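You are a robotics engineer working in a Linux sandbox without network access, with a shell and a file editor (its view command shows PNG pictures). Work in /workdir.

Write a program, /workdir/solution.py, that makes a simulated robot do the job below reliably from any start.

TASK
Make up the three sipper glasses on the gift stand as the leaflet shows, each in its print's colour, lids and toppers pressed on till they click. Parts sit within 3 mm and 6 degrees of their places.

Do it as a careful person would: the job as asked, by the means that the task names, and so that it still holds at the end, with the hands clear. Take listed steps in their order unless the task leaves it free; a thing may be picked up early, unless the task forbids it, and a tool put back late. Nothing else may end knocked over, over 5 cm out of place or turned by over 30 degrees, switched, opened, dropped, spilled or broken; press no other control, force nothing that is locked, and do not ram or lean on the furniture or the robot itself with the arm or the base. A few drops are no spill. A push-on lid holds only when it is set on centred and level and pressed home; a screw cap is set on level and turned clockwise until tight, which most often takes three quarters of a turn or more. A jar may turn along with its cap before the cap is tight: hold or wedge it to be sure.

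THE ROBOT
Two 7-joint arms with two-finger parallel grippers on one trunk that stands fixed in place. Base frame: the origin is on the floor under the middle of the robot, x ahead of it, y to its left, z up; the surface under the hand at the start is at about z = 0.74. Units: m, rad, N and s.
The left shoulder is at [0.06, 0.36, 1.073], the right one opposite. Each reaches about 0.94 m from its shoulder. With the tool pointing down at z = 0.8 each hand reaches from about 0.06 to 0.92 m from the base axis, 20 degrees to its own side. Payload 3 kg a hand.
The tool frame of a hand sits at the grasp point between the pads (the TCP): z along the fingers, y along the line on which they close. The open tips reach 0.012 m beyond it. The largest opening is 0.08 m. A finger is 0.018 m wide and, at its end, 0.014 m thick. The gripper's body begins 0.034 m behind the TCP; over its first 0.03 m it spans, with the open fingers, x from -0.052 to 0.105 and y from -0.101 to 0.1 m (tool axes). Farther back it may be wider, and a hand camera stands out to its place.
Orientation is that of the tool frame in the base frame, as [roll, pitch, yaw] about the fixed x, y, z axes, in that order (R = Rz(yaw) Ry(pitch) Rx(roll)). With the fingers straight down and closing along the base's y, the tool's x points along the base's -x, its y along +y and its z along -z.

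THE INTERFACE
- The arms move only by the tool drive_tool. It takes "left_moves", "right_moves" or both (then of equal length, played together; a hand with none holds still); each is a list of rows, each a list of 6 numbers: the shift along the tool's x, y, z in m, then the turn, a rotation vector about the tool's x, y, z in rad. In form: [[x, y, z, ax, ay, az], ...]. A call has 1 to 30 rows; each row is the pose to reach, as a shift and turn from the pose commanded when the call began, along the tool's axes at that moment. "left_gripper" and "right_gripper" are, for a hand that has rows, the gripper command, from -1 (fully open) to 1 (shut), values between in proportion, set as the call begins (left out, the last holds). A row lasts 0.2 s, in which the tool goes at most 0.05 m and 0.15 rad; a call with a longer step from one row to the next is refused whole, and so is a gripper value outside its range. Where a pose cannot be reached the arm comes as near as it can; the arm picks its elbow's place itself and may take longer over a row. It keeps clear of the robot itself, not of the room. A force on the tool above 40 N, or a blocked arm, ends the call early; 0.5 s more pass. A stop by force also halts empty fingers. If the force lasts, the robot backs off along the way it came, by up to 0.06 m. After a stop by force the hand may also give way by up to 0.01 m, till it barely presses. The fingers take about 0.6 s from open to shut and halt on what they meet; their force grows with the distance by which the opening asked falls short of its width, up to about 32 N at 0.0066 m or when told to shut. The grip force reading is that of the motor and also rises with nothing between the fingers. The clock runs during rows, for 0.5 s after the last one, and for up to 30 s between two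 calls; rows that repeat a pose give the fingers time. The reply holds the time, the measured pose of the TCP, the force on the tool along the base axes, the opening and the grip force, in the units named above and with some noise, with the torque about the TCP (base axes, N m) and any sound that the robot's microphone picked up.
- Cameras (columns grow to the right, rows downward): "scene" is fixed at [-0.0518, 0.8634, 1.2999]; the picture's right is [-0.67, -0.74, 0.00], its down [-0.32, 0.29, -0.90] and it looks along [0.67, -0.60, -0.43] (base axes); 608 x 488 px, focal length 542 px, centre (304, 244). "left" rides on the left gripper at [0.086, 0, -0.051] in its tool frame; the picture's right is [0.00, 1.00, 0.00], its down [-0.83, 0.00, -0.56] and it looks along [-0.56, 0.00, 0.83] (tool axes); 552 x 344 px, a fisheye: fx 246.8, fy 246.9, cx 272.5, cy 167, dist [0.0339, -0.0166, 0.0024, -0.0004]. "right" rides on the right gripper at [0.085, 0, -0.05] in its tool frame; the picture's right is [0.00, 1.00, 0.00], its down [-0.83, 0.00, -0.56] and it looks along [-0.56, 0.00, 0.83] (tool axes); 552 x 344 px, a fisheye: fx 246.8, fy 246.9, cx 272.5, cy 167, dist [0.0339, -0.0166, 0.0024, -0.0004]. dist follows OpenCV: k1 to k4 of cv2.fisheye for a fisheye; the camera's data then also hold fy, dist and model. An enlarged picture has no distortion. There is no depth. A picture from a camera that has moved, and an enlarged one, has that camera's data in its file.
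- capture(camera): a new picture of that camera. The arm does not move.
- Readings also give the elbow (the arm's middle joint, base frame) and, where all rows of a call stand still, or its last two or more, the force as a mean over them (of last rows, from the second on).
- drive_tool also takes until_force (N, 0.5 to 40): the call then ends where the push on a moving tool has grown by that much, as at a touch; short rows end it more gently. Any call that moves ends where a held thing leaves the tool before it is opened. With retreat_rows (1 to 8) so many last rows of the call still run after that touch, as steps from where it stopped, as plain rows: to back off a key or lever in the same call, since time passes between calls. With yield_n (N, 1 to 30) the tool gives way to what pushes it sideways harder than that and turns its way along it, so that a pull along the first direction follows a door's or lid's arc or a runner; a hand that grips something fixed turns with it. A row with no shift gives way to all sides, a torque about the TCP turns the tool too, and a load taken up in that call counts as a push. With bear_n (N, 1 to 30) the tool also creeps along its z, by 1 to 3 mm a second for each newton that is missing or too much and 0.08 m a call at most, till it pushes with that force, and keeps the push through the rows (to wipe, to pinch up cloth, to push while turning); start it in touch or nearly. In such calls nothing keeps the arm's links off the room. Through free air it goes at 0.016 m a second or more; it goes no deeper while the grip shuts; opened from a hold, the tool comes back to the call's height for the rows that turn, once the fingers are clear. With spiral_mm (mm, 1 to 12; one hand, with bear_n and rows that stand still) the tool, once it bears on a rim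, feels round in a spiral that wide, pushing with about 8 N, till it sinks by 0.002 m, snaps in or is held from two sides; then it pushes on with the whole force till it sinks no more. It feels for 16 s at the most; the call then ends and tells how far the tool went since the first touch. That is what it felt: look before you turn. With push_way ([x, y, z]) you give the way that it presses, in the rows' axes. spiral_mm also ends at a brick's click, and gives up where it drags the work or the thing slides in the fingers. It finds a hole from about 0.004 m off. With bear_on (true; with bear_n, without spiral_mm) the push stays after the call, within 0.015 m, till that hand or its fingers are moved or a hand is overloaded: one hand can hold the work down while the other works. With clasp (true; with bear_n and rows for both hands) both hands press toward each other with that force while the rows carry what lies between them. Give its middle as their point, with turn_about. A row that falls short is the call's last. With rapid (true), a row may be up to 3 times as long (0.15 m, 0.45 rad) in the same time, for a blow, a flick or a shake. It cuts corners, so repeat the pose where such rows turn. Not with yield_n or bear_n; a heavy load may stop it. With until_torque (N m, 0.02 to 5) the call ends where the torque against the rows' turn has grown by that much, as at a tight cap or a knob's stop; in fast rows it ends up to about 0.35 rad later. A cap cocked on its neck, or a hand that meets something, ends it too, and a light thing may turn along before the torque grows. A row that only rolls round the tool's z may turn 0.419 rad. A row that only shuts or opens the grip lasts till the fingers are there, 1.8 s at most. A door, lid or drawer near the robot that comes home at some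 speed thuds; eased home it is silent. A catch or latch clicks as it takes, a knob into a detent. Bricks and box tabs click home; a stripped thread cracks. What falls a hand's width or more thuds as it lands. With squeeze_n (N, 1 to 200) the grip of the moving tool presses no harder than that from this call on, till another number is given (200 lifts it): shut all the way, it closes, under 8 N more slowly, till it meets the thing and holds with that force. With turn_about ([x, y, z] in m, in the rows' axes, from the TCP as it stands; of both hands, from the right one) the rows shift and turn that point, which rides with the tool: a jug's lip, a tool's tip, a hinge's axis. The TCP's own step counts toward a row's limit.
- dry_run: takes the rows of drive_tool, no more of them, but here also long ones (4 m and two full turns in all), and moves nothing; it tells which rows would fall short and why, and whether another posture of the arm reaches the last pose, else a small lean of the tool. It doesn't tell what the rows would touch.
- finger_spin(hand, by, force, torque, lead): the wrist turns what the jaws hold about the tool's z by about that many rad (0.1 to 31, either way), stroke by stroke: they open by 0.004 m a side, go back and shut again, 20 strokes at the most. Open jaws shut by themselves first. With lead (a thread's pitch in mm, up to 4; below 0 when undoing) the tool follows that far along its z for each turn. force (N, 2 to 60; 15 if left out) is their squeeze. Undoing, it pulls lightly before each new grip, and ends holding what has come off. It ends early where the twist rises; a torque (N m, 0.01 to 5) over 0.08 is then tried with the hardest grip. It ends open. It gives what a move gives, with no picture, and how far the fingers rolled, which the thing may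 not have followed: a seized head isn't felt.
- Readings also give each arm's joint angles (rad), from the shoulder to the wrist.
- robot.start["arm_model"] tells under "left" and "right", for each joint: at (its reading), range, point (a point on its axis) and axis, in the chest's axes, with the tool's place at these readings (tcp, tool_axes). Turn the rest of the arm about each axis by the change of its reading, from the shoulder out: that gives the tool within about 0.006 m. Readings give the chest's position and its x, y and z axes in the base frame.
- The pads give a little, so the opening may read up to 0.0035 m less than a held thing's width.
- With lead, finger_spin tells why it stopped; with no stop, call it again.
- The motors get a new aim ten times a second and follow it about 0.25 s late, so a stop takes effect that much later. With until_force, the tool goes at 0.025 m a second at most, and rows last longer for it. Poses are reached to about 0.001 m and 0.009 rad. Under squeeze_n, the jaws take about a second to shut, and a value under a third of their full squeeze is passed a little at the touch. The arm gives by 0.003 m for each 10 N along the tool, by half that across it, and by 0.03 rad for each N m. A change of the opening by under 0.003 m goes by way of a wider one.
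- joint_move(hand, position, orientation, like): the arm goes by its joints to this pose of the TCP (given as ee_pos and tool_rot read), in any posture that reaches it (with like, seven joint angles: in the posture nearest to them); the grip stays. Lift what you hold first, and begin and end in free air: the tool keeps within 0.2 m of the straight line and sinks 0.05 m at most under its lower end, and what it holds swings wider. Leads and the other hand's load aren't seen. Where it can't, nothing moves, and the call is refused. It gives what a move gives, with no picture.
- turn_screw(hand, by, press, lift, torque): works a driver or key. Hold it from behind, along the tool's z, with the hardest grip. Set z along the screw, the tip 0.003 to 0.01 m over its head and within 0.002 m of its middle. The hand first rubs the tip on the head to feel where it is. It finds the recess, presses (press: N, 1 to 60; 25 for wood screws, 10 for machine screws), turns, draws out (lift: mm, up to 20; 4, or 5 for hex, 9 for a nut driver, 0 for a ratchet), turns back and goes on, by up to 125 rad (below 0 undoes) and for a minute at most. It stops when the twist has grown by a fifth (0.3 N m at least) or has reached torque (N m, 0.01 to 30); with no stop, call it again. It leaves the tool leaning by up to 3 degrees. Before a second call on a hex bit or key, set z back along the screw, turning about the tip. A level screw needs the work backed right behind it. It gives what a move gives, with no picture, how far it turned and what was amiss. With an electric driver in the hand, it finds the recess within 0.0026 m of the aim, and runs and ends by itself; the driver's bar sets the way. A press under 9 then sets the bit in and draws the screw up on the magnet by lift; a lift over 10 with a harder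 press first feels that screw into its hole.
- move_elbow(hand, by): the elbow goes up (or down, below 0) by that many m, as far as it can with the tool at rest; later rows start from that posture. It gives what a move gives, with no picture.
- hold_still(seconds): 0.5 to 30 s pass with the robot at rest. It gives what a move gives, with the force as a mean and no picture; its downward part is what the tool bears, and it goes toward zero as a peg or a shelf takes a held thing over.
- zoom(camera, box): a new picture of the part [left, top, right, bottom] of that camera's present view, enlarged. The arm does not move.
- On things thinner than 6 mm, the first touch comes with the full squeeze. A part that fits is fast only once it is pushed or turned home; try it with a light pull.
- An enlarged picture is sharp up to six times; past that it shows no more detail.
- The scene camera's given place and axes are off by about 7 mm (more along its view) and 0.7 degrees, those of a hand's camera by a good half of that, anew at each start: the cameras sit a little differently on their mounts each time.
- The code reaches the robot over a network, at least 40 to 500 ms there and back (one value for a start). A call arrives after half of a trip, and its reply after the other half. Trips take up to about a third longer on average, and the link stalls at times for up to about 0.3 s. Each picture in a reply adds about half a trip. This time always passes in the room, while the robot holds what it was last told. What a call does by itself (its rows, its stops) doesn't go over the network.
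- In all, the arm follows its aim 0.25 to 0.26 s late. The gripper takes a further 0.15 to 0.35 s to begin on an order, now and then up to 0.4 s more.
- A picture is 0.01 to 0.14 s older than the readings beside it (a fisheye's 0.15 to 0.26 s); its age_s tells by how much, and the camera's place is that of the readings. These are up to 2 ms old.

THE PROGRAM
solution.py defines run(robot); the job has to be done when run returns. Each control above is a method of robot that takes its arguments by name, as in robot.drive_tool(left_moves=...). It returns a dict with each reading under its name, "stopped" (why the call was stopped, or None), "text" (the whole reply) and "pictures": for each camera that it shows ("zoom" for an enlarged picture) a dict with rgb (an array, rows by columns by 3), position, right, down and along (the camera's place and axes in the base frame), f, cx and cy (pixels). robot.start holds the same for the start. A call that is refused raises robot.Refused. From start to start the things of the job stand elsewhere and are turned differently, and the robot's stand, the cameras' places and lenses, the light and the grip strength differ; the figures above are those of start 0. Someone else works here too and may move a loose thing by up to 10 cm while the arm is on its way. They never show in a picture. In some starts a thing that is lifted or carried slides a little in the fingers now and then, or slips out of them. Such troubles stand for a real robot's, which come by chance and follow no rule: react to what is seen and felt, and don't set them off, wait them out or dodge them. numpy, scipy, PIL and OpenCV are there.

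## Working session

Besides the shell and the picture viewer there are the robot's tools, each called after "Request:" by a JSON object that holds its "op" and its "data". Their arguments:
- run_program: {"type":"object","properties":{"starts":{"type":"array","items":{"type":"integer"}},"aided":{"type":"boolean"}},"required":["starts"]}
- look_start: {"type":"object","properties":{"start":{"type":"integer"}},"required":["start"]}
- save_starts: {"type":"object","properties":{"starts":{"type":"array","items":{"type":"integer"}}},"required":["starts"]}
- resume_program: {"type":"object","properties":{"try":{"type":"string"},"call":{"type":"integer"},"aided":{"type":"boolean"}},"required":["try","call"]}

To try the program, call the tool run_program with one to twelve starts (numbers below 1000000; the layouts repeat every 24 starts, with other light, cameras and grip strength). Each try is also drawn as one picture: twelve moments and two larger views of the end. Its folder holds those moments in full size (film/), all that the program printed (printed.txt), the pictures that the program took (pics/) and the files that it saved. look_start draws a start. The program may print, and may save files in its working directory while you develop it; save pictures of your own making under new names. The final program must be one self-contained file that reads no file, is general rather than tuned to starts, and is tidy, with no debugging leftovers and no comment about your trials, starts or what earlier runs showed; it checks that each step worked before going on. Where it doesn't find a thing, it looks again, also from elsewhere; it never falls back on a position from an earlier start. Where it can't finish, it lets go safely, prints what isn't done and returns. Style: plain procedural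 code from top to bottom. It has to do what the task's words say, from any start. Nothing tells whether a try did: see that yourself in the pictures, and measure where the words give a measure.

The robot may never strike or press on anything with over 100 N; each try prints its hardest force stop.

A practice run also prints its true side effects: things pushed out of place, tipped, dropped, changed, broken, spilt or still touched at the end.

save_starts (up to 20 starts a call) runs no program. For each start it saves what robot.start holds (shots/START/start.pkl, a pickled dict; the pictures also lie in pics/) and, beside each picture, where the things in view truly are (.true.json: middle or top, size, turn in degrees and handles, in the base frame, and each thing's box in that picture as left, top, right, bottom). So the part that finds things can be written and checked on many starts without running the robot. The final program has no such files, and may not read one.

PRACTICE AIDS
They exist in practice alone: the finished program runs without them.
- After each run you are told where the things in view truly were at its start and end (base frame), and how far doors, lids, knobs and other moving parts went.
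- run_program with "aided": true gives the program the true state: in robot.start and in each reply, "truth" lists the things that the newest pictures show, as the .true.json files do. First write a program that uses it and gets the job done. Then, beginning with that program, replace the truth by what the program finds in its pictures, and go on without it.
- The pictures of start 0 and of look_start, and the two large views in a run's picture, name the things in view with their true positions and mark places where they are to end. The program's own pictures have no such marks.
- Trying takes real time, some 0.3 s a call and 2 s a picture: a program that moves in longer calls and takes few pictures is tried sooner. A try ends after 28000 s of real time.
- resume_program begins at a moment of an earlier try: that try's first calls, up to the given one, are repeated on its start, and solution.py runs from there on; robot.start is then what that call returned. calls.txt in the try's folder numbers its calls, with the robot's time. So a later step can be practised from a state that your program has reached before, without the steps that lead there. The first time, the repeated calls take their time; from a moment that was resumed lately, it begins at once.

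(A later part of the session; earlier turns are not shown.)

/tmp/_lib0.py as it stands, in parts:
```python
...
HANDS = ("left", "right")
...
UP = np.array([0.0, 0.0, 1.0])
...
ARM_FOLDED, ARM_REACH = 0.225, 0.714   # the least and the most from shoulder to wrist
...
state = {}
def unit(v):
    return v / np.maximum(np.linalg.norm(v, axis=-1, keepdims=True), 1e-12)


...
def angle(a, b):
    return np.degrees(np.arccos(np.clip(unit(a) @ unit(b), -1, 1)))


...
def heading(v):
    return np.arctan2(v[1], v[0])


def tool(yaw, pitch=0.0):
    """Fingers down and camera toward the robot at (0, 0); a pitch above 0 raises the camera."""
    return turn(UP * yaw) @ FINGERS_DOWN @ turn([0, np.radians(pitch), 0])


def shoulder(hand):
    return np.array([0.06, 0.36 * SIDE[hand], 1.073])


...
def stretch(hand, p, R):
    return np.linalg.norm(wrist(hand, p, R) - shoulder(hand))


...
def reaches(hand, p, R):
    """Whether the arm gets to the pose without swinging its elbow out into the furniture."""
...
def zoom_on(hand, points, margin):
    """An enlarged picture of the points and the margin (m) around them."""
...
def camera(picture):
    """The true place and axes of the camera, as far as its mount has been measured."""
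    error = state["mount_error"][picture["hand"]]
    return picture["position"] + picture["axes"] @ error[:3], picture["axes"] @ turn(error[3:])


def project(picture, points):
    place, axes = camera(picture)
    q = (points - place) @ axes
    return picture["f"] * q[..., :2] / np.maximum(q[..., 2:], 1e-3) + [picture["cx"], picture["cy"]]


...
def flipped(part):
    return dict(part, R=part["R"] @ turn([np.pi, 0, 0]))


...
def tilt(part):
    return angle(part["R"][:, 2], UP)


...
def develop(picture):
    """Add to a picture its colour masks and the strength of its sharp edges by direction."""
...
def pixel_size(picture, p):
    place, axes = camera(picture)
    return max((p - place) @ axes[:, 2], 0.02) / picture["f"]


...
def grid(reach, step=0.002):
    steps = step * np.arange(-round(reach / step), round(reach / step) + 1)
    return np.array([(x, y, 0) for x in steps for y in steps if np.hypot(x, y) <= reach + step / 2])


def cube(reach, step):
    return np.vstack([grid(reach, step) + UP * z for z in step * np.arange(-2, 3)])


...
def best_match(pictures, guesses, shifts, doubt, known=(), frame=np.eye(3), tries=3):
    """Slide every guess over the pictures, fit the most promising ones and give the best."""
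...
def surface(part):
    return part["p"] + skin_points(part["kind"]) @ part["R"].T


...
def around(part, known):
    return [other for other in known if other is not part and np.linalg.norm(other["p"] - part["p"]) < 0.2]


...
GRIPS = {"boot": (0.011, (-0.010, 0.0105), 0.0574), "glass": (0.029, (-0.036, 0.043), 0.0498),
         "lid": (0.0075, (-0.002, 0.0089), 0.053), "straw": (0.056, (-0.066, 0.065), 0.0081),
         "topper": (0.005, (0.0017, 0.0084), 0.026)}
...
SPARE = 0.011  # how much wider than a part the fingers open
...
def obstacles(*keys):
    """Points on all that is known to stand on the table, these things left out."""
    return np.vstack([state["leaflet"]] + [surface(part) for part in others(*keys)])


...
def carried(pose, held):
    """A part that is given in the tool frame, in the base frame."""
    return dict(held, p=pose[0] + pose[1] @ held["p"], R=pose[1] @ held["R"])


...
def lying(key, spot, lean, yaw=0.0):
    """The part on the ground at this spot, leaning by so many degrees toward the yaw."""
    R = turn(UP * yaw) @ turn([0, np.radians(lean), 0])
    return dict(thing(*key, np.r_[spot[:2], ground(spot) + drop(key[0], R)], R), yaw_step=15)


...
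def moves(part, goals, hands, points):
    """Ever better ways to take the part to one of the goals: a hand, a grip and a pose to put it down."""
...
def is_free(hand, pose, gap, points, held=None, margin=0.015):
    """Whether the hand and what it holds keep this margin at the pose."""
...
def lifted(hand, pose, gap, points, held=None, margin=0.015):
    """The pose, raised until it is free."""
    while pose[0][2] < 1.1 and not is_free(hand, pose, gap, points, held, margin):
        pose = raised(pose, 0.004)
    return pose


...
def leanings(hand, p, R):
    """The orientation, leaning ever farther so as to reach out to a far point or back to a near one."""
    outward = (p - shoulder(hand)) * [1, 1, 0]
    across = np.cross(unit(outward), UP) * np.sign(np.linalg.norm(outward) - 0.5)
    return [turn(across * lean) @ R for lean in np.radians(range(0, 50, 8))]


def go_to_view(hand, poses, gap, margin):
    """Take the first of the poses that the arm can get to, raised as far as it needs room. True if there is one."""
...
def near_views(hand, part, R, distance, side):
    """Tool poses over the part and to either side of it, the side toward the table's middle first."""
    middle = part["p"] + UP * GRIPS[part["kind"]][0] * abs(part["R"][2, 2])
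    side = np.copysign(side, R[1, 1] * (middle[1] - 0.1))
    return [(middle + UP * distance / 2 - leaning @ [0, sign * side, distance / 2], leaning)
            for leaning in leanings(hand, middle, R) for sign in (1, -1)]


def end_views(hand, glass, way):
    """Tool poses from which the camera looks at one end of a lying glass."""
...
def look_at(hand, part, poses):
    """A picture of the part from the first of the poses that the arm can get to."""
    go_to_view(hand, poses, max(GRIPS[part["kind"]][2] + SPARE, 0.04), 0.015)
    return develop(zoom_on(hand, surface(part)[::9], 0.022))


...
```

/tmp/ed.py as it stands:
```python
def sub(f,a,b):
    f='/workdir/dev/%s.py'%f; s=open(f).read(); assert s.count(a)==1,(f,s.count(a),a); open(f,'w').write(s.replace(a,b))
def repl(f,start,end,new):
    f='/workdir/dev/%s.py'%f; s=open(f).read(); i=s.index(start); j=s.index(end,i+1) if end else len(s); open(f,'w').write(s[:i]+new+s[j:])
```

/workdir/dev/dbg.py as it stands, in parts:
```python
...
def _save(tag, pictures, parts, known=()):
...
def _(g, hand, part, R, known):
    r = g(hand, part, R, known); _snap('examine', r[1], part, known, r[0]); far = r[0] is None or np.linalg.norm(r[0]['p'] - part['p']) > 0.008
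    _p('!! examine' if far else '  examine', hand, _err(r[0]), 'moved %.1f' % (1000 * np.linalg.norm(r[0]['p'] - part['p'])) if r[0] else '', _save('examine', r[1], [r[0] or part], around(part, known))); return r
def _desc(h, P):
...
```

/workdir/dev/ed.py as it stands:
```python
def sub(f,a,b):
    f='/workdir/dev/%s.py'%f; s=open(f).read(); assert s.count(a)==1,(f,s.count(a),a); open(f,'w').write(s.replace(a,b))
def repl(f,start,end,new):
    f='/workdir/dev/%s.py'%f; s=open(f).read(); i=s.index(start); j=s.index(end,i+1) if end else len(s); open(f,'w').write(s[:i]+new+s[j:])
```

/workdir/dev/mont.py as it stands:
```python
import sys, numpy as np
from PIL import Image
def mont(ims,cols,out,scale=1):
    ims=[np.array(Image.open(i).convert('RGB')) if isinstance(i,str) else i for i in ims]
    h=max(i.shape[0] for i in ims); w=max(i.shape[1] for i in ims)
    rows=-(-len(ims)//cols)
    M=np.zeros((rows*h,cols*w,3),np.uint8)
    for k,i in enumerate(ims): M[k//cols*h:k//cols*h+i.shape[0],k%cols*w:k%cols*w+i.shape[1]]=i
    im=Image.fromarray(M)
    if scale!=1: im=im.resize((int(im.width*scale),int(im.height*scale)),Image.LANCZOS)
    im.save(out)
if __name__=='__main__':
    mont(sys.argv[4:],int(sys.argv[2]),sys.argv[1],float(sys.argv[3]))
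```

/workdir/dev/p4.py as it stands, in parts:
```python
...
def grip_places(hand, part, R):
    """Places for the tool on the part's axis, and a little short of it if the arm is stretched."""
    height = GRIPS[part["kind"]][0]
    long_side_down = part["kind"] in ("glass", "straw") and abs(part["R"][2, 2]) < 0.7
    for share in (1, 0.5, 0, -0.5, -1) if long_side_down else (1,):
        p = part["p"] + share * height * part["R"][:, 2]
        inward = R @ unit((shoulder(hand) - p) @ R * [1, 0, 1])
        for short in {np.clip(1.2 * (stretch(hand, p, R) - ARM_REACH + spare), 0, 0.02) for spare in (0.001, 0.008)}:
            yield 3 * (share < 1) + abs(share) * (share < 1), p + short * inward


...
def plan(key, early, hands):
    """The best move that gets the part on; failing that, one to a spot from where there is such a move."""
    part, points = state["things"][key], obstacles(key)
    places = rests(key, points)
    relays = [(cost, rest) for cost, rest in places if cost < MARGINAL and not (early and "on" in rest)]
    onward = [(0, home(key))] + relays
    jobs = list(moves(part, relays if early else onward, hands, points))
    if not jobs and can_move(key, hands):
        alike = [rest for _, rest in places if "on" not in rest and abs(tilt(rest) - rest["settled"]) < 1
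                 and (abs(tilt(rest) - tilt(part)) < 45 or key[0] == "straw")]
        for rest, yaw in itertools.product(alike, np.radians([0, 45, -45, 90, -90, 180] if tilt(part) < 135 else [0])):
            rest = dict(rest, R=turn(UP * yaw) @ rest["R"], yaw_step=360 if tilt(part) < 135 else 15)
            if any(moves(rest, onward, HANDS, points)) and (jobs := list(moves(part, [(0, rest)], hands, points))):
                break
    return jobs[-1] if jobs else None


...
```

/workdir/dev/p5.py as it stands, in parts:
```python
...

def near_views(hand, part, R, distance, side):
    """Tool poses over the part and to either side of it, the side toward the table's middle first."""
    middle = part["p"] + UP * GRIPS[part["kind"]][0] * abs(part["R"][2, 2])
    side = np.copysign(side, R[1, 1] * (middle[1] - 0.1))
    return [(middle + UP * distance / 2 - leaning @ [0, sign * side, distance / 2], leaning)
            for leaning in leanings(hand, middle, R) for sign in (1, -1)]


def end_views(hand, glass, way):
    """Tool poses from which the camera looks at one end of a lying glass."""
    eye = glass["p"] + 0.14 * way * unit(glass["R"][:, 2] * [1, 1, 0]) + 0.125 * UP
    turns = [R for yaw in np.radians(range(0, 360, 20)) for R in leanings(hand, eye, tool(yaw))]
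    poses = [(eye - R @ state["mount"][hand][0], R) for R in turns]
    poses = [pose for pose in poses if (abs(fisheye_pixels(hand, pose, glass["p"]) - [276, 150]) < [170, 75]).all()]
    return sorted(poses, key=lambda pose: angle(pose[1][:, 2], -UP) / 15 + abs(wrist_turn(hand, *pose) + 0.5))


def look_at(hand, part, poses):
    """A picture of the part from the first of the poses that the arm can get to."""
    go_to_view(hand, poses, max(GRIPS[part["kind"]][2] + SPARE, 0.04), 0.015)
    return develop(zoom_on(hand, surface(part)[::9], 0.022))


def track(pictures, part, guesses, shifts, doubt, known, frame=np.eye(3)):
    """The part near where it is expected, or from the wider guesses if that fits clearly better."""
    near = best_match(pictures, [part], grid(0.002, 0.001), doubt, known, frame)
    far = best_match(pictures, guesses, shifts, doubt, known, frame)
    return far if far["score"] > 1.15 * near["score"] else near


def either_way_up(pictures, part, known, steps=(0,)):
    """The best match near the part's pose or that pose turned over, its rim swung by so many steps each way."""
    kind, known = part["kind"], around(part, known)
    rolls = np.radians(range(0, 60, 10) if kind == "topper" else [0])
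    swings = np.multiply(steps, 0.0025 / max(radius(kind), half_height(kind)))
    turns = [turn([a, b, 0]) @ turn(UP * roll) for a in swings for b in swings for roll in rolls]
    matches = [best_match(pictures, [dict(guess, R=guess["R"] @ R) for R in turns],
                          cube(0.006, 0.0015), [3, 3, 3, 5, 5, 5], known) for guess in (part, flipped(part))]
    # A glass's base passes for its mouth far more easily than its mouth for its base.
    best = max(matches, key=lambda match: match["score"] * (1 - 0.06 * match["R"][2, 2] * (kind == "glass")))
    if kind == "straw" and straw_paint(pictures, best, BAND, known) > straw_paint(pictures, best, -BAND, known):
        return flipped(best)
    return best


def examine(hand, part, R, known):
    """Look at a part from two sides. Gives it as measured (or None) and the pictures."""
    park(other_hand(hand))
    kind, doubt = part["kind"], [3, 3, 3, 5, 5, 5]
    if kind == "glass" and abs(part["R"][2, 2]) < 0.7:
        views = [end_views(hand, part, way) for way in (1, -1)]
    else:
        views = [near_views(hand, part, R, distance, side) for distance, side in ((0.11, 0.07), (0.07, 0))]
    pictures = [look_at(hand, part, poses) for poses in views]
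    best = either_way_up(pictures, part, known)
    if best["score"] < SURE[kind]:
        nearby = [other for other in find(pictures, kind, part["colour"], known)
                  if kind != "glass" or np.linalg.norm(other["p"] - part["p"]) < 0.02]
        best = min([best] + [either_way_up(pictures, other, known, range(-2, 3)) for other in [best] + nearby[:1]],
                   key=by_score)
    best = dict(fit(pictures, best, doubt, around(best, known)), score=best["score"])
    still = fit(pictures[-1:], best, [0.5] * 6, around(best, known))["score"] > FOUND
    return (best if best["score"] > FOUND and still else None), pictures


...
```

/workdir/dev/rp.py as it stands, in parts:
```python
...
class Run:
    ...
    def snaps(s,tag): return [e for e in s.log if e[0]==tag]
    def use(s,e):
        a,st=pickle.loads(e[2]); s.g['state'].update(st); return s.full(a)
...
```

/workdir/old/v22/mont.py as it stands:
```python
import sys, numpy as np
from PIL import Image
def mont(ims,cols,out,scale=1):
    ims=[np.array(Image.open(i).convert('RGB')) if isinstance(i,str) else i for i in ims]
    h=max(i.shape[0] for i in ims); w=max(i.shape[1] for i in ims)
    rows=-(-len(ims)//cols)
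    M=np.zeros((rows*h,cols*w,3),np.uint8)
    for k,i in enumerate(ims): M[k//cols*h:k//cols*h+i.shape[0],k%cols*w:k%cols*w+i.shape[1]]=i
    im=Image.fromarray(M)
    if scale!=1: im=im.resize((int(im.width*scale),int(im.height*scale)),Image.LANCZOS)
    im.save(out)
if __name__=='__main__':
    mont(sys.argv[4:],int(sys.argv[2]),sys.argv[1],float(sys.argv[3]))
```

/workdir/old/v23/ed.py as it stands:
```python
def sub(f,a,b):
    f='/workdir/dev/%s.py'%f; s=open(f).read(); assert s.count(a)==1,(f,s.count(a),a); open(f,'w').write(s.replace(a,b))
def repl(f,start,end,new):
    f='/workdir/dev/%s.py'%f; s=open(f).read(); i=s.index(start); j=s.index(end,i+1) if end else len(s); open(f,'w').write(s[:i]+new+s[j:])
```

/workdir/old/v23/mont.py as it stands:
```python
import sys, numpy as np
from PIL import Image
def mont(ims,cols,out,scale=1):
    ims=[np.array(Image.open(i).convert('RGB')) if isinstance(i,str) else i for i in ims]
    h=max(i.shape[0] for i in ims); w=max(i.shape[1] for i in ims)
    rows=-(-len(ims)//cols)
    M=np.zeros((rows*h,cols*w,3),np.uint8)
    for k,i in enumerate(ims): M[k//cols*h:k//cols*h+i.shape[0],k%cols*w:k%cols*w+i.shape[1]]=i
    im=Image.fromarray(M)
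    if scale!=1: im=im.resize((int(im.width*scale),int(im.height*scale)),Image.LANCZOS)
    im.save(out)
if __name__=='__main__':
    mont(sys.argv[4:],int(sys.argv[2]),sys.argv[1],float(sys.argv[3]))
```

View /tmp/m.jpg

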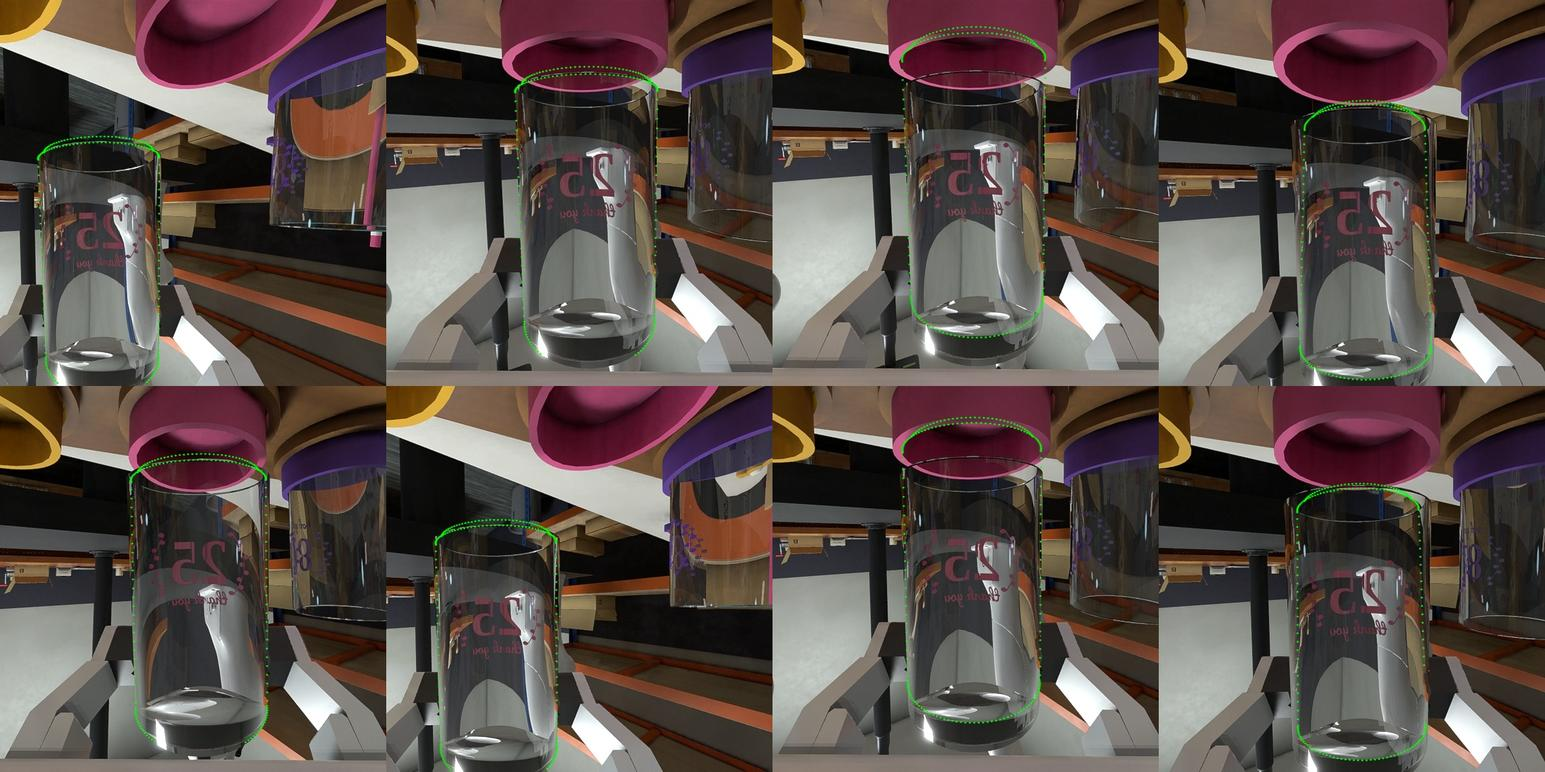

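```bash
cd /workdir/runs/024_start38; python3 ../../dev/mont.py /tmp/m.jpg 1 1.0 d003* d024*; grep -a -n "glass" log.txt | head -12 | cut -c1-150; cat ../../dev/rp.py
```

```text
4: 327  172   examine left - glass sc81 tilt0.0 at [0.682 0.284 0.792] moved 0.8 d001
7: 338  178   examine left - glass sc67 tilt0.3 at [0.699 0.426 0.792] moved 0.7 d002
11: 354  182 !! examine left - glass sc59 tilt90.4 at [0.54  0.536 0.764] moved 10.9 d003
42: 611  324 PICK ('glass', 'purple') 
43: 633  337   examine left pur glass sc87 tilt0.0 at [0.699 0.426 0.792] moved 0.3 d019
44: 648  348   picked ('glass', 'purple') left -11/0 > -17/0 ('boot', 'purple') gap 0.0499 off [ 0.1 -0.   0.5] held [ 0.1  0.  29.5]
45: 668  354   grip pur glass sc81 tilt0.5 at [ 0.546 -0.035  0.834] shift [ 0.7 -0.  -0.3] turn 0.3 d020
47: 682  357   grip pur glass sc79 tilt0.2 at [0.559 0.014 0.822] shift [ 0.2 -0.  -0.1] turn 0.0 d022
49: 706  364   PUSH ('glass', 'purple') True 0.0 [-0.1  0.5 -0.2] 
50: 715  368   sits True pur glass sc93 tilt0.3 at [0.559 0.014 0.798] off [-0.2  0.6 -0.2]
51: 724  373 PICK ('glass', 'pink') 
53: 754  384   examine left pin glass sc53 tilt89.1 at [0.54  0.539 0.763] moved 3.7 d024
"""replay helper: r=Run('015_start2'); tag,args=r.snap(51)"""
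from dv import *
from PIL import Image
class Run:
    def __init__(s,name,g=None):
        s.g=g or lib('p1','p2','p3','p4','p5'); s.dir=f'/workdir/runs/{name}/'
        d=pickle.load(open(s.dir+'log.pkl','rb')); s.log=d['log']; s.state=d['state']
        s.files=sorted(glob.glob(s.dir+'pics/*zoom*.png'),key=lambda f:int(os.path.basename(f).split('_')[0]))
        s.g['state'].clear(); s.g['state'].update(s.state); s.g['state'].setdefault('failed',[])
        s.g['can_take']=lambda *a:True
    def pic(s,p):
        return s.g['develop'](dict(p,rgb=np.array(Image.open(s.files[p['n']]).convert('RGB'))))
    def full(s,x):
        if isinstance(x,dict) and 'axes' in x and 'n' in x: return s.pic(x)
        if isinstance(x,(list,tuple)): return type(x)(map(s.full,x))
        return x
    def snaps(s,tag): return [e for e in s.log if e[0]==tag]
    def use(s,e):
        a,st=pickle.loads(e[2]); s.g['state'].update(st); return s.full(a)
    def snap(s,tag,k): return s.use([e for e in s.log if e[0]==tag and e[1]==k][-1])
```

View /tmp/m.jpg

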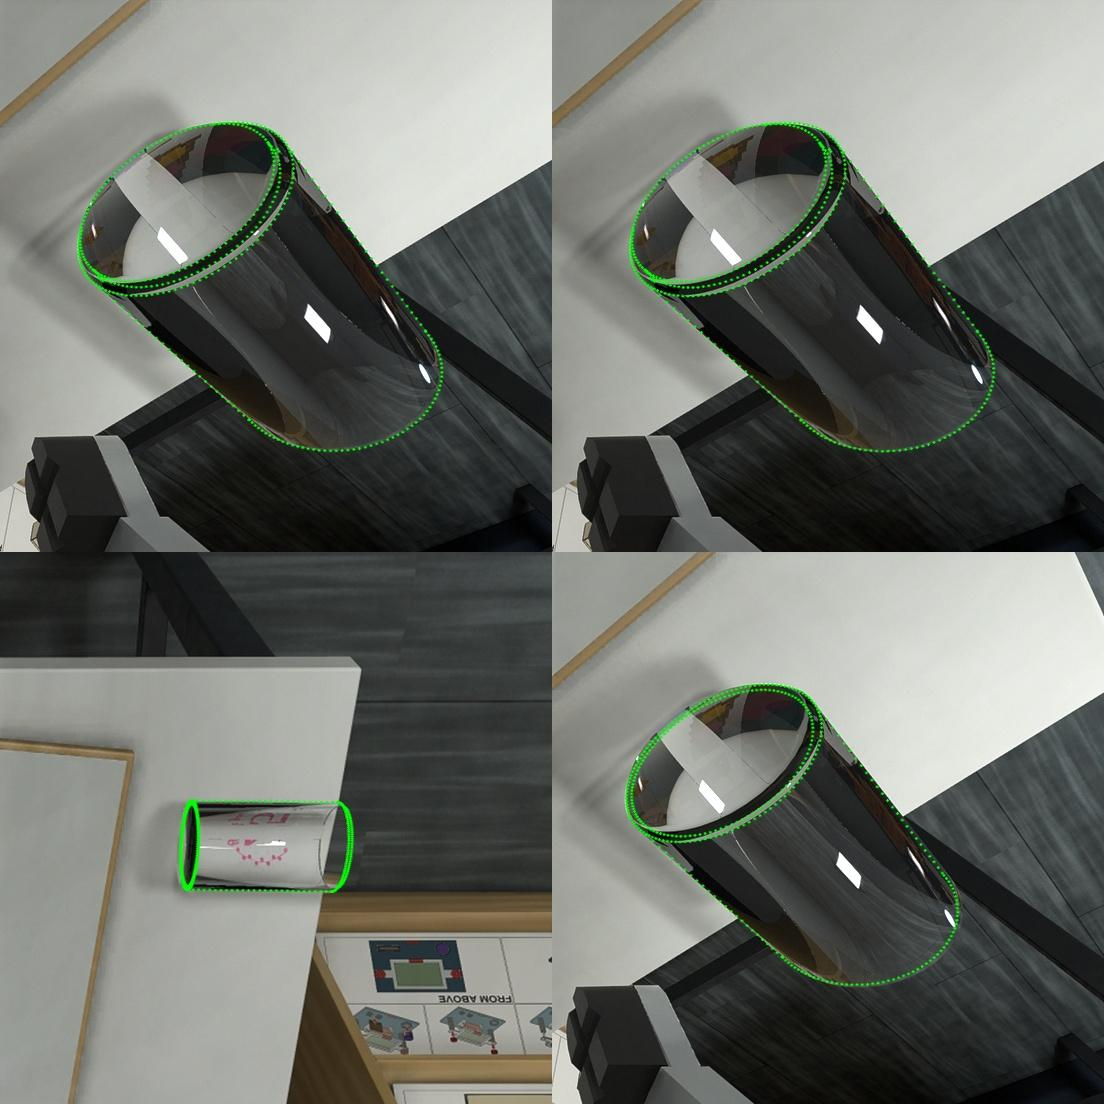

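```bash
cd /workdir; cat > /tmp/d.py <<'E'
from rp import *
import collections
for name,k,hand in (('024_start38',25,'left'),('024_start43',None,'left'),('024_start21',None,'left'),('024_start36',None,'left')):
    r=Run(name); g=r.g; globals().update({a:b for a,b in g.items() if a not in('state',)}); state=g['state']
    for e in r.snaps('examine'):
        (pics,part,known,res),st=pickle.loads(e[2])
        if part['kind']!='glass' or abs(part['R'][2,2])>.7: continue
        state.update(st); hand=pics[0]['hand']; pts=obstacles()
        for way in (1,-1):
            poses=end_views(hand,part,way); c=collections.Counter()
            for P in poses:
                P=lifted(hand,P,.061,pts,margin=.015)
                c['far' if stretch(hand,*P)>ARM_REACH else 'noreach' if not reaches(hand,*P) else 'notfree' if not is_free(hand,P,.061,pts) else 'ok']+=1
            print(name,e[1],part['p'].round(2),way,(part['R'][:,2]*way).round(1),dict(c),'tcp',pics[way<0]['pose'][0].round(2))
E
./py /tmp/d.py
```

```text
024_start38 3 [0.54 0.54 0.76] 1 [-0. -1.  0.] {'ok': 11, 'noreach': 1} tcp [0.61 0.46 0.83]
024_start38 3 [0.54 0.54 0.76] -1 [ 0.  1. -0.] {'notfree': 7} tcp [0.61 0.46 0.83]
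024_start38 24 [0.54 0.54 0.76] 1 [ 0.  1. -0.] {'notfree': 7} tcp [0.33 0.36 1.42]
024_start38 24 [0.54 0.54 0.76] -1 [-0. -1.  0.] {'ok': 11, 'noreach': 1} tcp [0.61 0.45 0.84]
024_start43 3 [0.58 0.58 0.77] 1 [0.1 1.  0.1] {'notfree': 6} tcp [0.6  0.32 0.89]
024_start43 3 [0.58 0.58 0.77] -1 [-0.1 -1.  -0.1] {'ok': 23, 'noreach': 9} tcp [0.63 0.5  0.84]
024_start43 27 [0.58 0.58 0.77] 1 [ 0.1  1.  -0. ] {'notfree': 6} tcp [0.33 0.36 1.42]
024_start43 27 [0.58 0.58 0.77] -1 [-0.1 -1.   0. ] {'ok': 23, 'noreach': 11} tcp [0.63 0.5  0.84]
024_start43 30 [0.77 0.43 0.77] 1 [0.7 0.7 0. ] {'far': 1, 'ok': 6} tcp [0.85 0.44 0.85]
024_start43 30 [0.77 0.43 0.77] -1 [-0.7 -0.7 -0. ] {'ok': 36, 'noreach': 12} tcp [0.76 0.33 0.85]
024_start21 3 [0.4  0.41 0.77] 1 [-1.  -0.1  0. ] {'noreach': 6} tcp [0.59 0.56 0.89]
024_start21 3 [0.4  0.41 0.77] -1 [ 1.   0.1 -0. ] {'ok': 21, 'noreach': 9} tcp [0.5  0.35 0.84]
024_start21 19 [0.4  0.41 0.77] 1 [-1.  -0.1 -0. ] {'far': 7, 'ok': 23, 'noreach': 11} tcp [0.35 0.36 0.84]
024_start21 19 [0.4  0.41 0.77] -1 [1.  0.1 0. ] {'far': 6} tcp [0.35 0.36 0.84]
024_start36 3 [0.58 0.64 0.77] 1 [ 0.2 -1.  -0. ] {'ok': 10, 'noreach': 6} tcp [0.65 0.58 0.84]
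024_start36 3 [0.58 0.64 0.77] -1 [-0.2  1.   0. ] {'notfree': 6} tcp [0.65 0.58 0.84]
024_start36 20 [0.79 0.44 0.77] 1 [ 0.1 -1.  -0. ] {'far': 1, 'ok': 7, 'noreach': 3} tcp [0.86 0.38 0.84]
024_start36 20 [0.79 0.44 0.77] -1 [-0.1  1.   0. ] {'ok': 13} tcp [0.84 0.52 0.84]
024_start36 21 [0.82 0.21 0.78] 1 [-0.2 -0.9  0.3] {'far': 3, 'ok': 6, 'noreach': 4} tcp [0.83 0.15 0.85]
024_start36 21 [0.82 0.21 0.78] -1 [ 0.2  0.9 -0.3] {'far': 3, 'ok': 8} tcp [0.87 0.26 0.85]
024_start36 22 [0.82 0.21 0.78] 1 [ 0.3  0.8 -0.4] {'far': 3, 'ok': 5} tcp [0.85 0.26 0.85]
024_start36 22 [0.82 0.21 0.78] -1 [-0.3 -0.8  0.4] {'far': 3, 'ok': 7, 'noreach': 6} tcp [0.84 0.14 0.86]
024_start36 27 [0.58 0.64 0.76] 1 [-0.2  1.  -0. ] {'notfree': 6} tcp [0.33 0.36 1.42]
024_start36 27 [0.58 0.64 0.76] -1 [ 0.2 -1.   0. ] {'ok': 10, 'noreach': 7} tcp [0.65 0.58 0.84]
024_start36 30 [0.55 0.07 0.76] 1 [ 1. -0.  0.] {'ok': 5} tcp [0.62 0.01 0.84]
024_start36 30 [0.55 0.07 0.76] -1 [-1.  0. -0.] {'ok': 6} tcp [0.48 0.01 0.84]
```

```bash
cd /workdir; du -sh runs; ls runs | tr '\n' ' '; cat > /tmp/d.py <<'E'
from rp import *
out=[]
for d in sorted(glob.glob('runs/0[12]*/log.pkl')):
    name=d.split('/')[1]
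    if name<'015': continue
    try: r=Run(name)
    except Exception as x: continue
    if not r.files: continue
    g=r.g; globals().update({a:b for a,b in g.items() if a not in('state',)}); state=g['state']
    for e in r.snaps('examine'):
        (pics,part,known,res),st=pickle.loads(e[2])
        if part['kind']!='glass' or res is None or abs(res['R'][2,2])>.7: continue
        try: pics,part,known,res=r.use(e)
        except Exception as x: continue
        last=None
        for pic in pics:
            if last is not None and np.allclose(last,pic['pose'][0]): continue
            last=pic['pose'][0]
            v=camera(pic)[0]-res['p']; c=unit(v)@res['R'][:,2]
            if abs(c)<.55 or np.linalg.norm(v)>.25: continue
            M=res if c>0 else flipped(res)
            m,b=(best_match([pic],[q],cube(.003,.0015),[3,3,3,5,5,5],around(res,known)) for q in (M,flipped(M)))
            out.append(dict(name=name,k=e[1],n=pic['n'],believed='M' if c>0 else 'B',m=m,b=b))
            im=pic['rgb']; u=project(pic,M['p']+.043*M['R'][:,2]); h=int(.034/pixel_size(pic,M['p']+.043*M['R'][:,2]))
            out[-1]['crop']=cv2.resize(cv2.getRectSubPix(im,(2*h,2*h),tuple(map(float,u))),(150,150),interpolation=cv2.INTER_AREA)
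pickle.dump(out,open('/tmp/ends.pkl','wb'))
for w in 'MB':
    L=sorted((o for o in out if o['believed']==w),key=lambda o:o['m']['score']/o['b']['score'])
    print(w,len(L),' '.join('%.2f'%(o['m']['score']/o['b']['score']) for o in L))
L=sorted(out,key=lambda o:o['m']['score']/o['b']['score'])
ims=[]
for o in L:
    im=o['crop'].copy(); cv2.putText(im,'%s %.2f'%(o['believed'],o['m']['score']/o['b']['score']),(2,14),0,.5,(255,0,0),2); ims.append(im)
while len(ims)%12: ims.append(ims[0]*0)
cv2.imwrite('/tmp/m.jpg',np.vstack([np.hstack(ims[i:i+12]) for i in range(0,len(ims),12)])[...,::-1])
E
./py /tmp/d.py
```

```text
2.3G	runs
002_start0 004_start1 005_start1 006_start1 007_start1 008_start4 009_start4 010_start4 011_start0 011_start1 011_start10 011_start2 011_start5 011_start7 011_start8 011_start9 012_start1 013_start1 013_start2 014_start1 015_start2 015_start4 016_start0 016_start1 016_start10 016_start11 016_start26 016_start28 016_start3 016_start5 016_start6 016_start7 016_start8 016_start9 017_start6 018_start6 019_start1 019_start11 019_start5 019_start7 019_start8 019_start9 020_start8 021_start0 021_start10 021_start11 021_start5 021_start7 021_start8 022_start0 022_start10 022_start25 022_start27 022_start7 022_start8 023_start12 023_start13 023_start14 023_start15 023_start16 023_start17 023_start18 023_start19 024_start20 024_start21 024_start22 024_start23 024_start36 024_start38 024_start39 024_start43 M 24 0.94 1.25 1.39 1.40 1.40 1.41 1.41 1.42 1.42 1.42 1.42 1.43 1.43 1.44 1.44 1.44 1.44 1.44 1.46 1.50 1.51 1.54 1.60 1.61
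B 36 0.68 0.68 0.76 0.78 0.78 0.79 0.79 0.79 0.80 0.82 0.82 0.82 0.82 0.82 0.82 0.85 0.85 0.86 0.86 0.86 0.87 0.87 0.87 0.87 0.88 0.89 0.90 0.91 0.92 0.92 0.92 0.94 0.95 0.98 1.02 1.23
```

View /tmp/m.jpg

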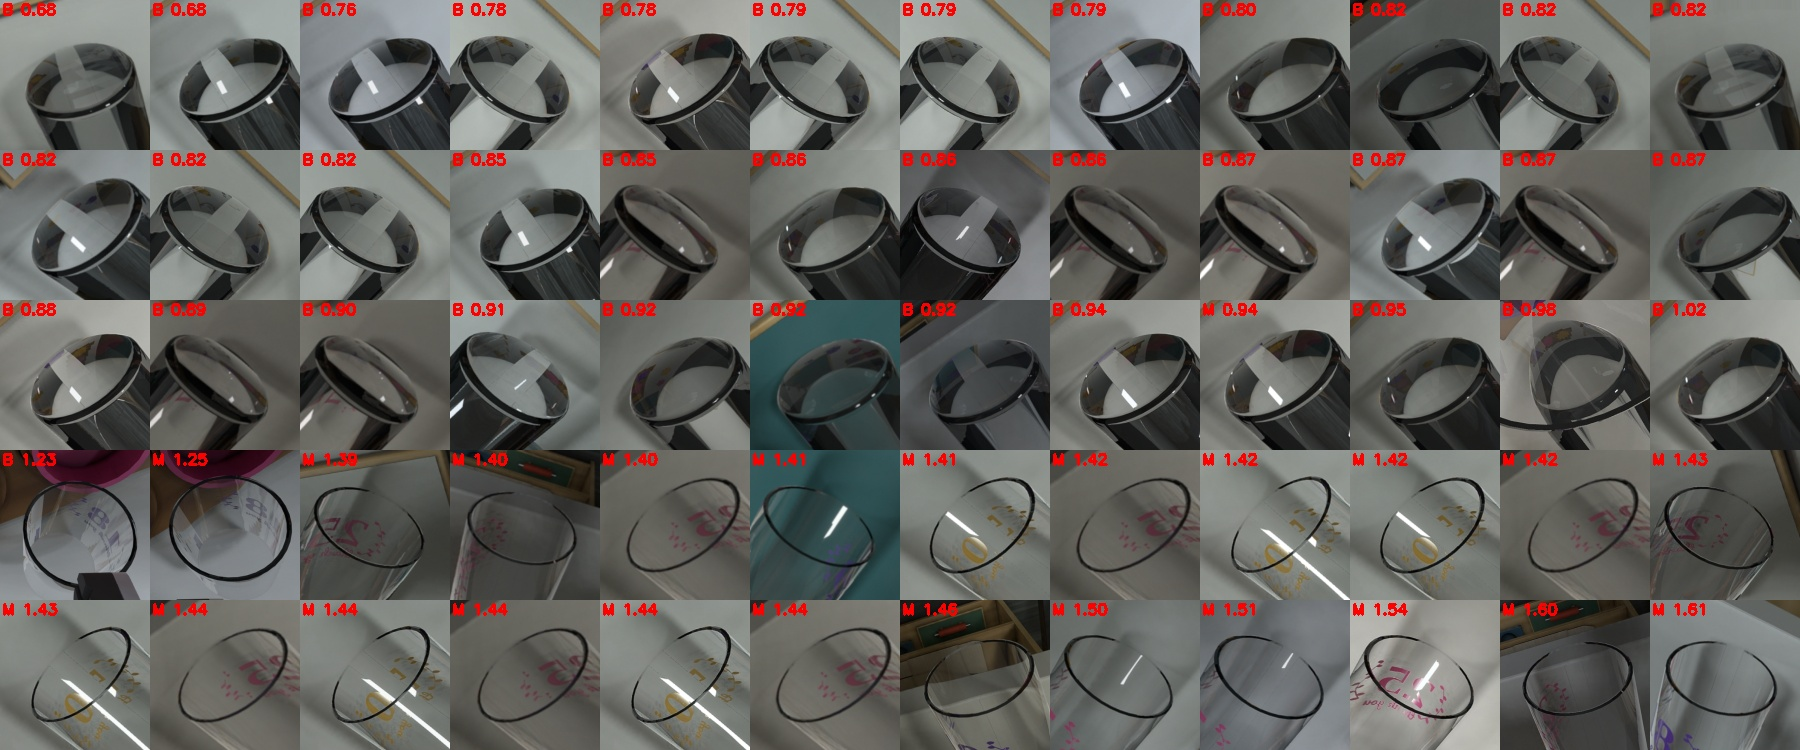

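```bash
cd /workdir; cat > /tmp/d.py <<'E'
from rp import *
S=[];G=[]
for d in sorted(glob.glob('runs/02[1-4]*/log.pkl')):
    name=d.split('/')[1]
    r=Run(name)
    if not r.files: continue
    g=r.g; globals().update({a:b for a,b in g.items() if a not in('state',)}); state=g['state']
    for e in r.snaps('examine'):
        (pics,part,known,res),st=pickle.loads(e[2])
        if part['kind']!='glass' or res is None or abs(res['R'][2,2])<.7: continue
        pics,part,known,res=r.use(e); M=res if res['R'][2,2]>0 else flipped(res)
        m,b=(best_match(pics,[q],cube(.003,.0015),[3,3,3,5,5,5],around(res,known)) for q in (M,flipped(M)))
        S.append((round(m['score']/b['score'],2),round(float(np.mean([unit(camera(p)[0]-M['p'])@M['R'][:,2] for p in pics])),2),name,e[1],int(tilt(res))))
    for e in r.snaps('grip'):
        (pic,held,new),st=pickle.loads(e[2])
        if held['kind']!='glass': continue
        pic,held,new=r.use(e); part=carried(pic['pose'],new)
        m,b=(best_match([pic],[q],grid(0.004, 0.001)[:, [0, 2, 1]]@pic['pose'][1].T,[1.5,.7,2,1.5,3,6],(),pic['pose'][1]) for q in (part,flipped(part)))
        G.append((round(b['score']/m['score'],2),int(np.degrees(np.arctan2(new['R'][0,2],-new['R'][2,2]))),name,e[1],round(m['score'],2)))
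S.sort(); G.sort(reverse=True)
print(len(S),*S[:18],sep='\n'); print(len(G),*G[:32],sep='\n')
E
timeout 570 ./py /tmp/d.py | sed 's/np.float64//g' | paste - - -
```

```text
160	((0.98), 0.87, '024_start38', 59, 179)	((0.98), 0.87, '024_start38', 63, 179)
((0.98), 0.87, '024_start38', 65, 179)	((1.0), 0.86, '024_start38', 64, 179)	((1.0), 0.87, '024_start38', 58, 179)
((1.01), 0.87, '024_start38', 61, 179)	((1.03), 0.87, '024_start38', 60, 179)	((1.03), 0.87, '024_start38', 62, 179)
((1.06), 0.88, '024_start38', 57, 179)	((1.08), 0.87, '022_start27', 1, 0)	((1.16), 0.85, '023_start15', 2, 0)
((1.2), 0.87, '024_start38', 2, 0)	((1.25), 0.86, '024_start39', 27, 0)	((1.26), 0.86, '021_start7', 24, 0)
((1.29), 0.86, '022_start10', 3, 0)	((1.29), 0.87, '021_start8', 1, 0)	((1.29), 0.87, '021_start8', 3, 0)
((1.29), 0.87, '023_start12', 2, 0)	205	((1.67), -77, '023_start12', 26, (0.31))
((1.56), -59, '024_start38', 25, (0.39))	((1.42), -60, '024_start38', 27, (0.42))	((1.34), -58, '024_start38', 41, (0.44))
((1.3), -57, '024_start38', 56, (0.5))	((1.27), -56, '024_start38', 33, (0.45))	((1.26), -76, '023_start12', 25, (0.42))
((1.24), -59, '024_start38', 43, (0.46))	((1.22), -57, '024_start38', 53, (0.47))	((1.22), -60, '024_start43', 33, (0.51))
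((1.19), -57, '024_start38', 55, (0.48))	((1.17), -60, '024_start38', 29, (0.44))	((1.13), -51, '023_start12', 28, (0.57))
((1.09), 60, '024_start21', 20, (0.82))	((1.09), 59, '023_start19', 35, (0.82))	((1.09), -58, '024_start38', 37, (0.47))
((1.08), -57, '024_start38', 35, (0.49))	((1.08), -78, '023_start14', 26, (0.67))	((1.07), 60, '024_start21', 21, (0.83))
((1.07), 59, '023_start19', 36, (0.82))	((1.07), -77, '023_start14', 25, (0.67))	((1.06), 58, '023_start14', 28, (0.83))
((1.05), 59, '023_start17', 20, (0.55))	((1.05), -59, '024_start38', 45, (0.5))	((1.03), -51, '021_start5', 25, (0.59))
((1.0), 59, '023_start19', 33, (0.79))	((1.0), -49, '023_start13', 28, (0.53))	((1.0), -59, '024_start43', 31, (0.73))
((0.99), -43, '024_start36', 23, (0.71))	((0.98), -20, '023_start12', 22, (0.6))	((0.98), -55, '024_start38', 49, (0.45))
((0.97), 58, '023_start14', 29, (0.84))		
```

```bash
cd /workdir; grep -a -A32 "^ *[0-9]* *12[0-9][0-9] PICK ('straw', 'purple')" runs/024_start39/log.txt | cut -c1-160 | head -40; grep -a -B3 -A14 "PUSH ('lid', 'purple') False 0.0" runs/024_start39/log.txt | cut -c1-150
```

```text
2423 1253 PICK ('straw', 'purple') 
2443 1270   examine right pur straw sc53 tilt89.8 at [0.509 0.009 0.744] moved 1.5 d070
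2456 1282   picked ('straw', 'purple') right -46/39 > 70/-49 ('lid', 'purple') gap 0.0065 off [ 0.3 -0.4  1.6] held [34.   0.  46.1]
2471 1289   grip pur straw sc44 tilt1.2 at [0.656 0.107 0.947] shift [-0.4 -0.7  0.3] turn 1.1 d071
2471 1289   support pur lid sc78 tilt0.4 at [0.659 0.152 0.842] shift [1.1 0.3 0.1] d072
2478 1293   support pur lid sc70 tilt0.8 at [0.658 0.152 0.843] shift [-0.4 -0.   0.5] d073
2492 1304   PUSH ('straw', 'purple') True 0.0 [ 0.3 -1.  -0.8] 
2510 1315   examine right pur straw sc54 tilt4.2 at [0.654 0.152 0.827] moved 4.6 d074
2510 1315 !! sits False pur straw sc54 tilt4.2 at [0.654 0.152 0.827] off [-4.5  0.4 -0.3]
2515 1321 PICK ('straw', 'purple') 
2533 1333   examine left pur straw sc64 tilt0.4 at [0.659 0.152 0.826] moved 4.8 d075
2545 1346   picked ('straw', 'purple') left -22/0 > -22/0 ('lid', 'purple') gap 0.007 off [ 0.7  0.2 -0.7] held [ 0.5  0.  55.3]
2553 1351   grip pur straw sc47 tilt0.2 at [0.708 0.161 0.924] shift [-0.7 -0.3  0. ] turn 0.1 d076
2553 1351   support pur lid sc76 tilt0.5 at [0.659 0.152 0.843] shift [0.2 0.2 0.1] d077
2561 1355   support pur lid sc64 tilt0.7 at [0.659 0.152 0.843] shift [-0. -0.  0.] d078
2578 1365   PUSH ('straw', 'purple') True 0.0 [-0.4  1.2 -0.7] 
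2585 1370   sits True pur straw sc63 tilt0.2 at [0.658 0.153 0.827] off [-0.4  1.1 -0.3]
2591 1375 PICK ('straw', 'pink') 
2606 1387   examine right pin straw sc68 tilt0.1 at [ 0.555 -0.276  0.816] moved 0.5 d079
2621 1399   picked ('straw', 'pink') right -20/0 > -10/0 ('lid', 'pink') gap 0.0073 off [0.5 0.9 0.7] held [ 0.7  0.  56.7]
2634 1405   grip pin straw sc42 tilt0.4 at [0.708 0.063 0.924] shift [ 0.1 -0.3 -0.6] turn 0.4 d080
2634 1405   support pin lid sc74 tilt0.3 at [0.659 0.069 0.843] shift [ 0.3 -0.1  0.1] d081
2642 1409   support pin lid sc60 tilt0.8 at [0.659 0.069 0.843] shift [-0.1  0.3 -0.6] d082
2662 1419   PUSH ('straw', 'pink') True 0.0 [ 0.3 -0.   0.5] 
2670 1424   sits True pin straw sc59 tilt0.2 at [0.66  0.069 0.827] off [ 0.3  0.1 -0.2]
2676 1430 PICK ('straw', 'yellow') 
2691 1441   examine right yel straw sc65 tilt0.1 at [ 0.646 -0.276  0.814] moved 1.1 d083
2705 1453   picked ('straw', 'yellow') right -22/0 > -16/0 ('lid', 'yellow') gap 0.0073 off [-0.4 -0.1  0.5] held [-0.4  0.  56.5]
2717 1458   grip yel straw sc32 tilt1.5 at [ 0.715 -0.016  0.923] shift [-1.9  0.1  1. ] turn 1.2 d084
2717 1458   support yel lid sc73 tilt0.2 at [ 0.664 -0.012  0.843] shift [ 0.2 -0.1  0.1] d085
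2726 1462   support yel lid sc59 tilt0.7 at [ 0.663 -0.012  0.843] shift [-0.1  0.3 -0.5] d086
2748 1473   PUSH ('straw', 'yellow') True 0.0 [-0.2 -0.  -2.2] 
2756 1477   sits True yel straw sc56 tilt0.2 at [ 0.663 -0.013  0.826] off [-0.9 -1.1 -0.5]
1380  638   support pur glass sc86 tilt0.5 at [0.657 0.151 0.798] shift [-0.3 -0.7  0.2] d041
1391  641   grip pur lid sc72 tilt0.1 at [0.657 0.151 0.855] shift [ 0.1 -0.1  0.3] turn 0.1 d042
1391  641   support pur glass sc81 tilt0.3 at [0.657 0.151 0.798] shift [ 0.3  0.1 -0.3] d043
1410  650 !! PUSH ('lid', 'purple') False 0.0 [1.1 1.2 2.6] 
1418  653 !! grip pur lid sc67 tilt4.6 at [0.657 0.151 0.856] shift [ 0.1  0.3 -0.2] turn 4.2 d044
1418  653   support pur glass sc68 tilt0.5 at [0.657 0.151 0.798] shift [-0.2 -0.2  0.3] d045
1431  660   grip pur lid sc71 tilt0.2 at [0.656 0.152 0.857] shift [-0.6  0.2 -0.2] turn 0.1 d046
1431  660   support pur glass sc66 tilt0.5 at [0.657 0.151 0.798] shift [-0.1  0.   0. ] d047
1450  669 !! PUSH ('lid', 'purple') False 1.0 [1.1 2.2 2.5] 
1458  672 !! grip pur lid sc71 tilt4.8 at [0.657 0.151 0.856] shift [-0.5  0.1  0.2] turn 4.9 d048
1458  672   support pur glass sc68 tilt0.5 at [0.657 0.151 0.798] shift [ 0.  0. -0.] d049
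1475  681   grip pur lid sc69 tilt0.6 at [0.631 0.107 0.868] shift [-1.4 -0.2  0.5] turn 0.5 d050
1475  681   support pur glass sc85 tilt0.7 at [0.659 0.152 0.797] shift [ 1.5  1.1 -0.7] d051
1485  685   grip pur lid sc73 tilt0.1 at [0.658 0.153 0.855] shift [ 0.7  0.2 -0.5] turn 0.3 d052
1485  685   support pur glass sc85 tilt0.6 at [0.659 0.152 0.797] shift [-0.1  0.1 -0.1] d053
1497  692   PUSH ('lid', 'purple') True 0.0 [0.4 0.3 0.6] snap
1505  697   sits True pur lid sc86 tilt0.2 at [0.658 0.152 0.842] off [-0.4  0.1 -0.1]
1513  704 PICK ('lid', 'pink') 
```

```bash
cd /workdir; cat > /tmp/e.py <<'E'
from ed import *
sub('p4','''            if any(moves(rest, onward, HANDS, points)) and (jobs := list(moves(part, [(0, rest)], hands, points))):
                break''','''            useful = any(moves(lying(key, rest["p"], rest["settled"], yaw), onward, HANDS, points))
            if useful and (jobs := list(moves(part, [(0, rest)], hands, points))):
                break''')
sub('p4','''    long_side_down = part["kind"] in ("glass", "straw") and abs(part["R"][2, 2]) < 0.7
    for share in (1, 0.5, 0, -0.5, -1) if long_side_down else (1,):''','''    long_and_fallen = part["kind"] in ("glass", "straw") and tilt(part) > 45
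    for share in (1, 0.5, 0, -0.5, -1) if long_and_fallen else (1,):''')
repl('p5','def near_views','def end_views','''def near_views(hand, part, R, distance, side):
    """Tool poses over the part and to either side of it, in this orientation if it is steep, else in a plain one."""
    middle = part["p"] + UP * GRIPS[part["kind"]][0] * abs(part["R"][2, 2])
    turns = [R] * bool(angle(R[:, 2], -UP) < 35) + [tool(heading(middle - shoulder(hand)))]
    return [(middle + UP * distance / 2 - leaning @ [0, sign * side, distance / 2], leaning)
            for R in turns for leaning in leanings(hand, middle, R)
            for sign in np.copysign(1, R[1, 1] * (middle[1] - 0.1)) * np.array([1, -1])]


''')
repl('p5','def look_at(','def track','''def look_at(hand, part, views):
    """Pictures of the part, each from the first pose of a view that the arm can get to."""
    return [develop(zoom_on(hand, surface(part)[::9], 0.022))
            for poses in views if go_to_view(hand, poses, max(GRIPS[part["kind"]][2] + SPARE, 0.04), 0.015)]


''')
sub('p5','''    # A glass's base passes for its mouth far more easily than its mouth for its base.
    best = max(matches, key=lambda match: match["score"] * (1 - 0.06 * match["R"][2, 2] * (kind == "glass")))
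''','''    # A glass's base passes for its mouth far more easily than its mouth for its base.
    sight = np.mean([unit(camera(picture)[0] - part["p"]) for picture in pictures], 0) * (kind == "glass")
    best = max(matches, key=lambda match: match["score"] * (1 - 0.065 * match["R"][:, 2] @ sight))
''')
sub('p5','''    if kind == "glass" and abs(part["R"][2, 2]) < 0.7:
        views = [end_views(hand, part, way) for way in (1, -1)]
    else:
        views = [near_views(hand, part, R, distance, side) for distance, side in ((0.11, 0.07), (0.07, 0))]
    pictures = [look_at(hand, part, poses) for poses in views]
''','''    views = [near_views(hand, part, R, distance, side) for distance, side in ((0.11, 0.07), (0.07, 0))]
    if kind == "glass" and abs(part["R"][2, 2]) < 0.7:
        views = [end_views(hand, part, way) + poses for way, poses in zip((1, -1), views)]
    pictures = look_at(hand, part, views)
    if not pictures:
        return None, pictures
''')
sub('dbg','''_save('examine', r[1], [r[0] or part], around(part, known))); return r''','''r[1] and _save('examine', r[1], [r[0] or part], around(part, known))); return r''')
E
./py /tmp/e.py; sed -i "s/^RUNS.update.*/RUNS.update({k:'024_start%d'%k for k in range(20,24)})/" dev/kin.py
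cd runs; python3 ../dev/mont.py /tmp/m.jpg 1 0.8 022_start27/d001* 023_start15/d002* 024_start38/d002*
```

```text
(no output)
```

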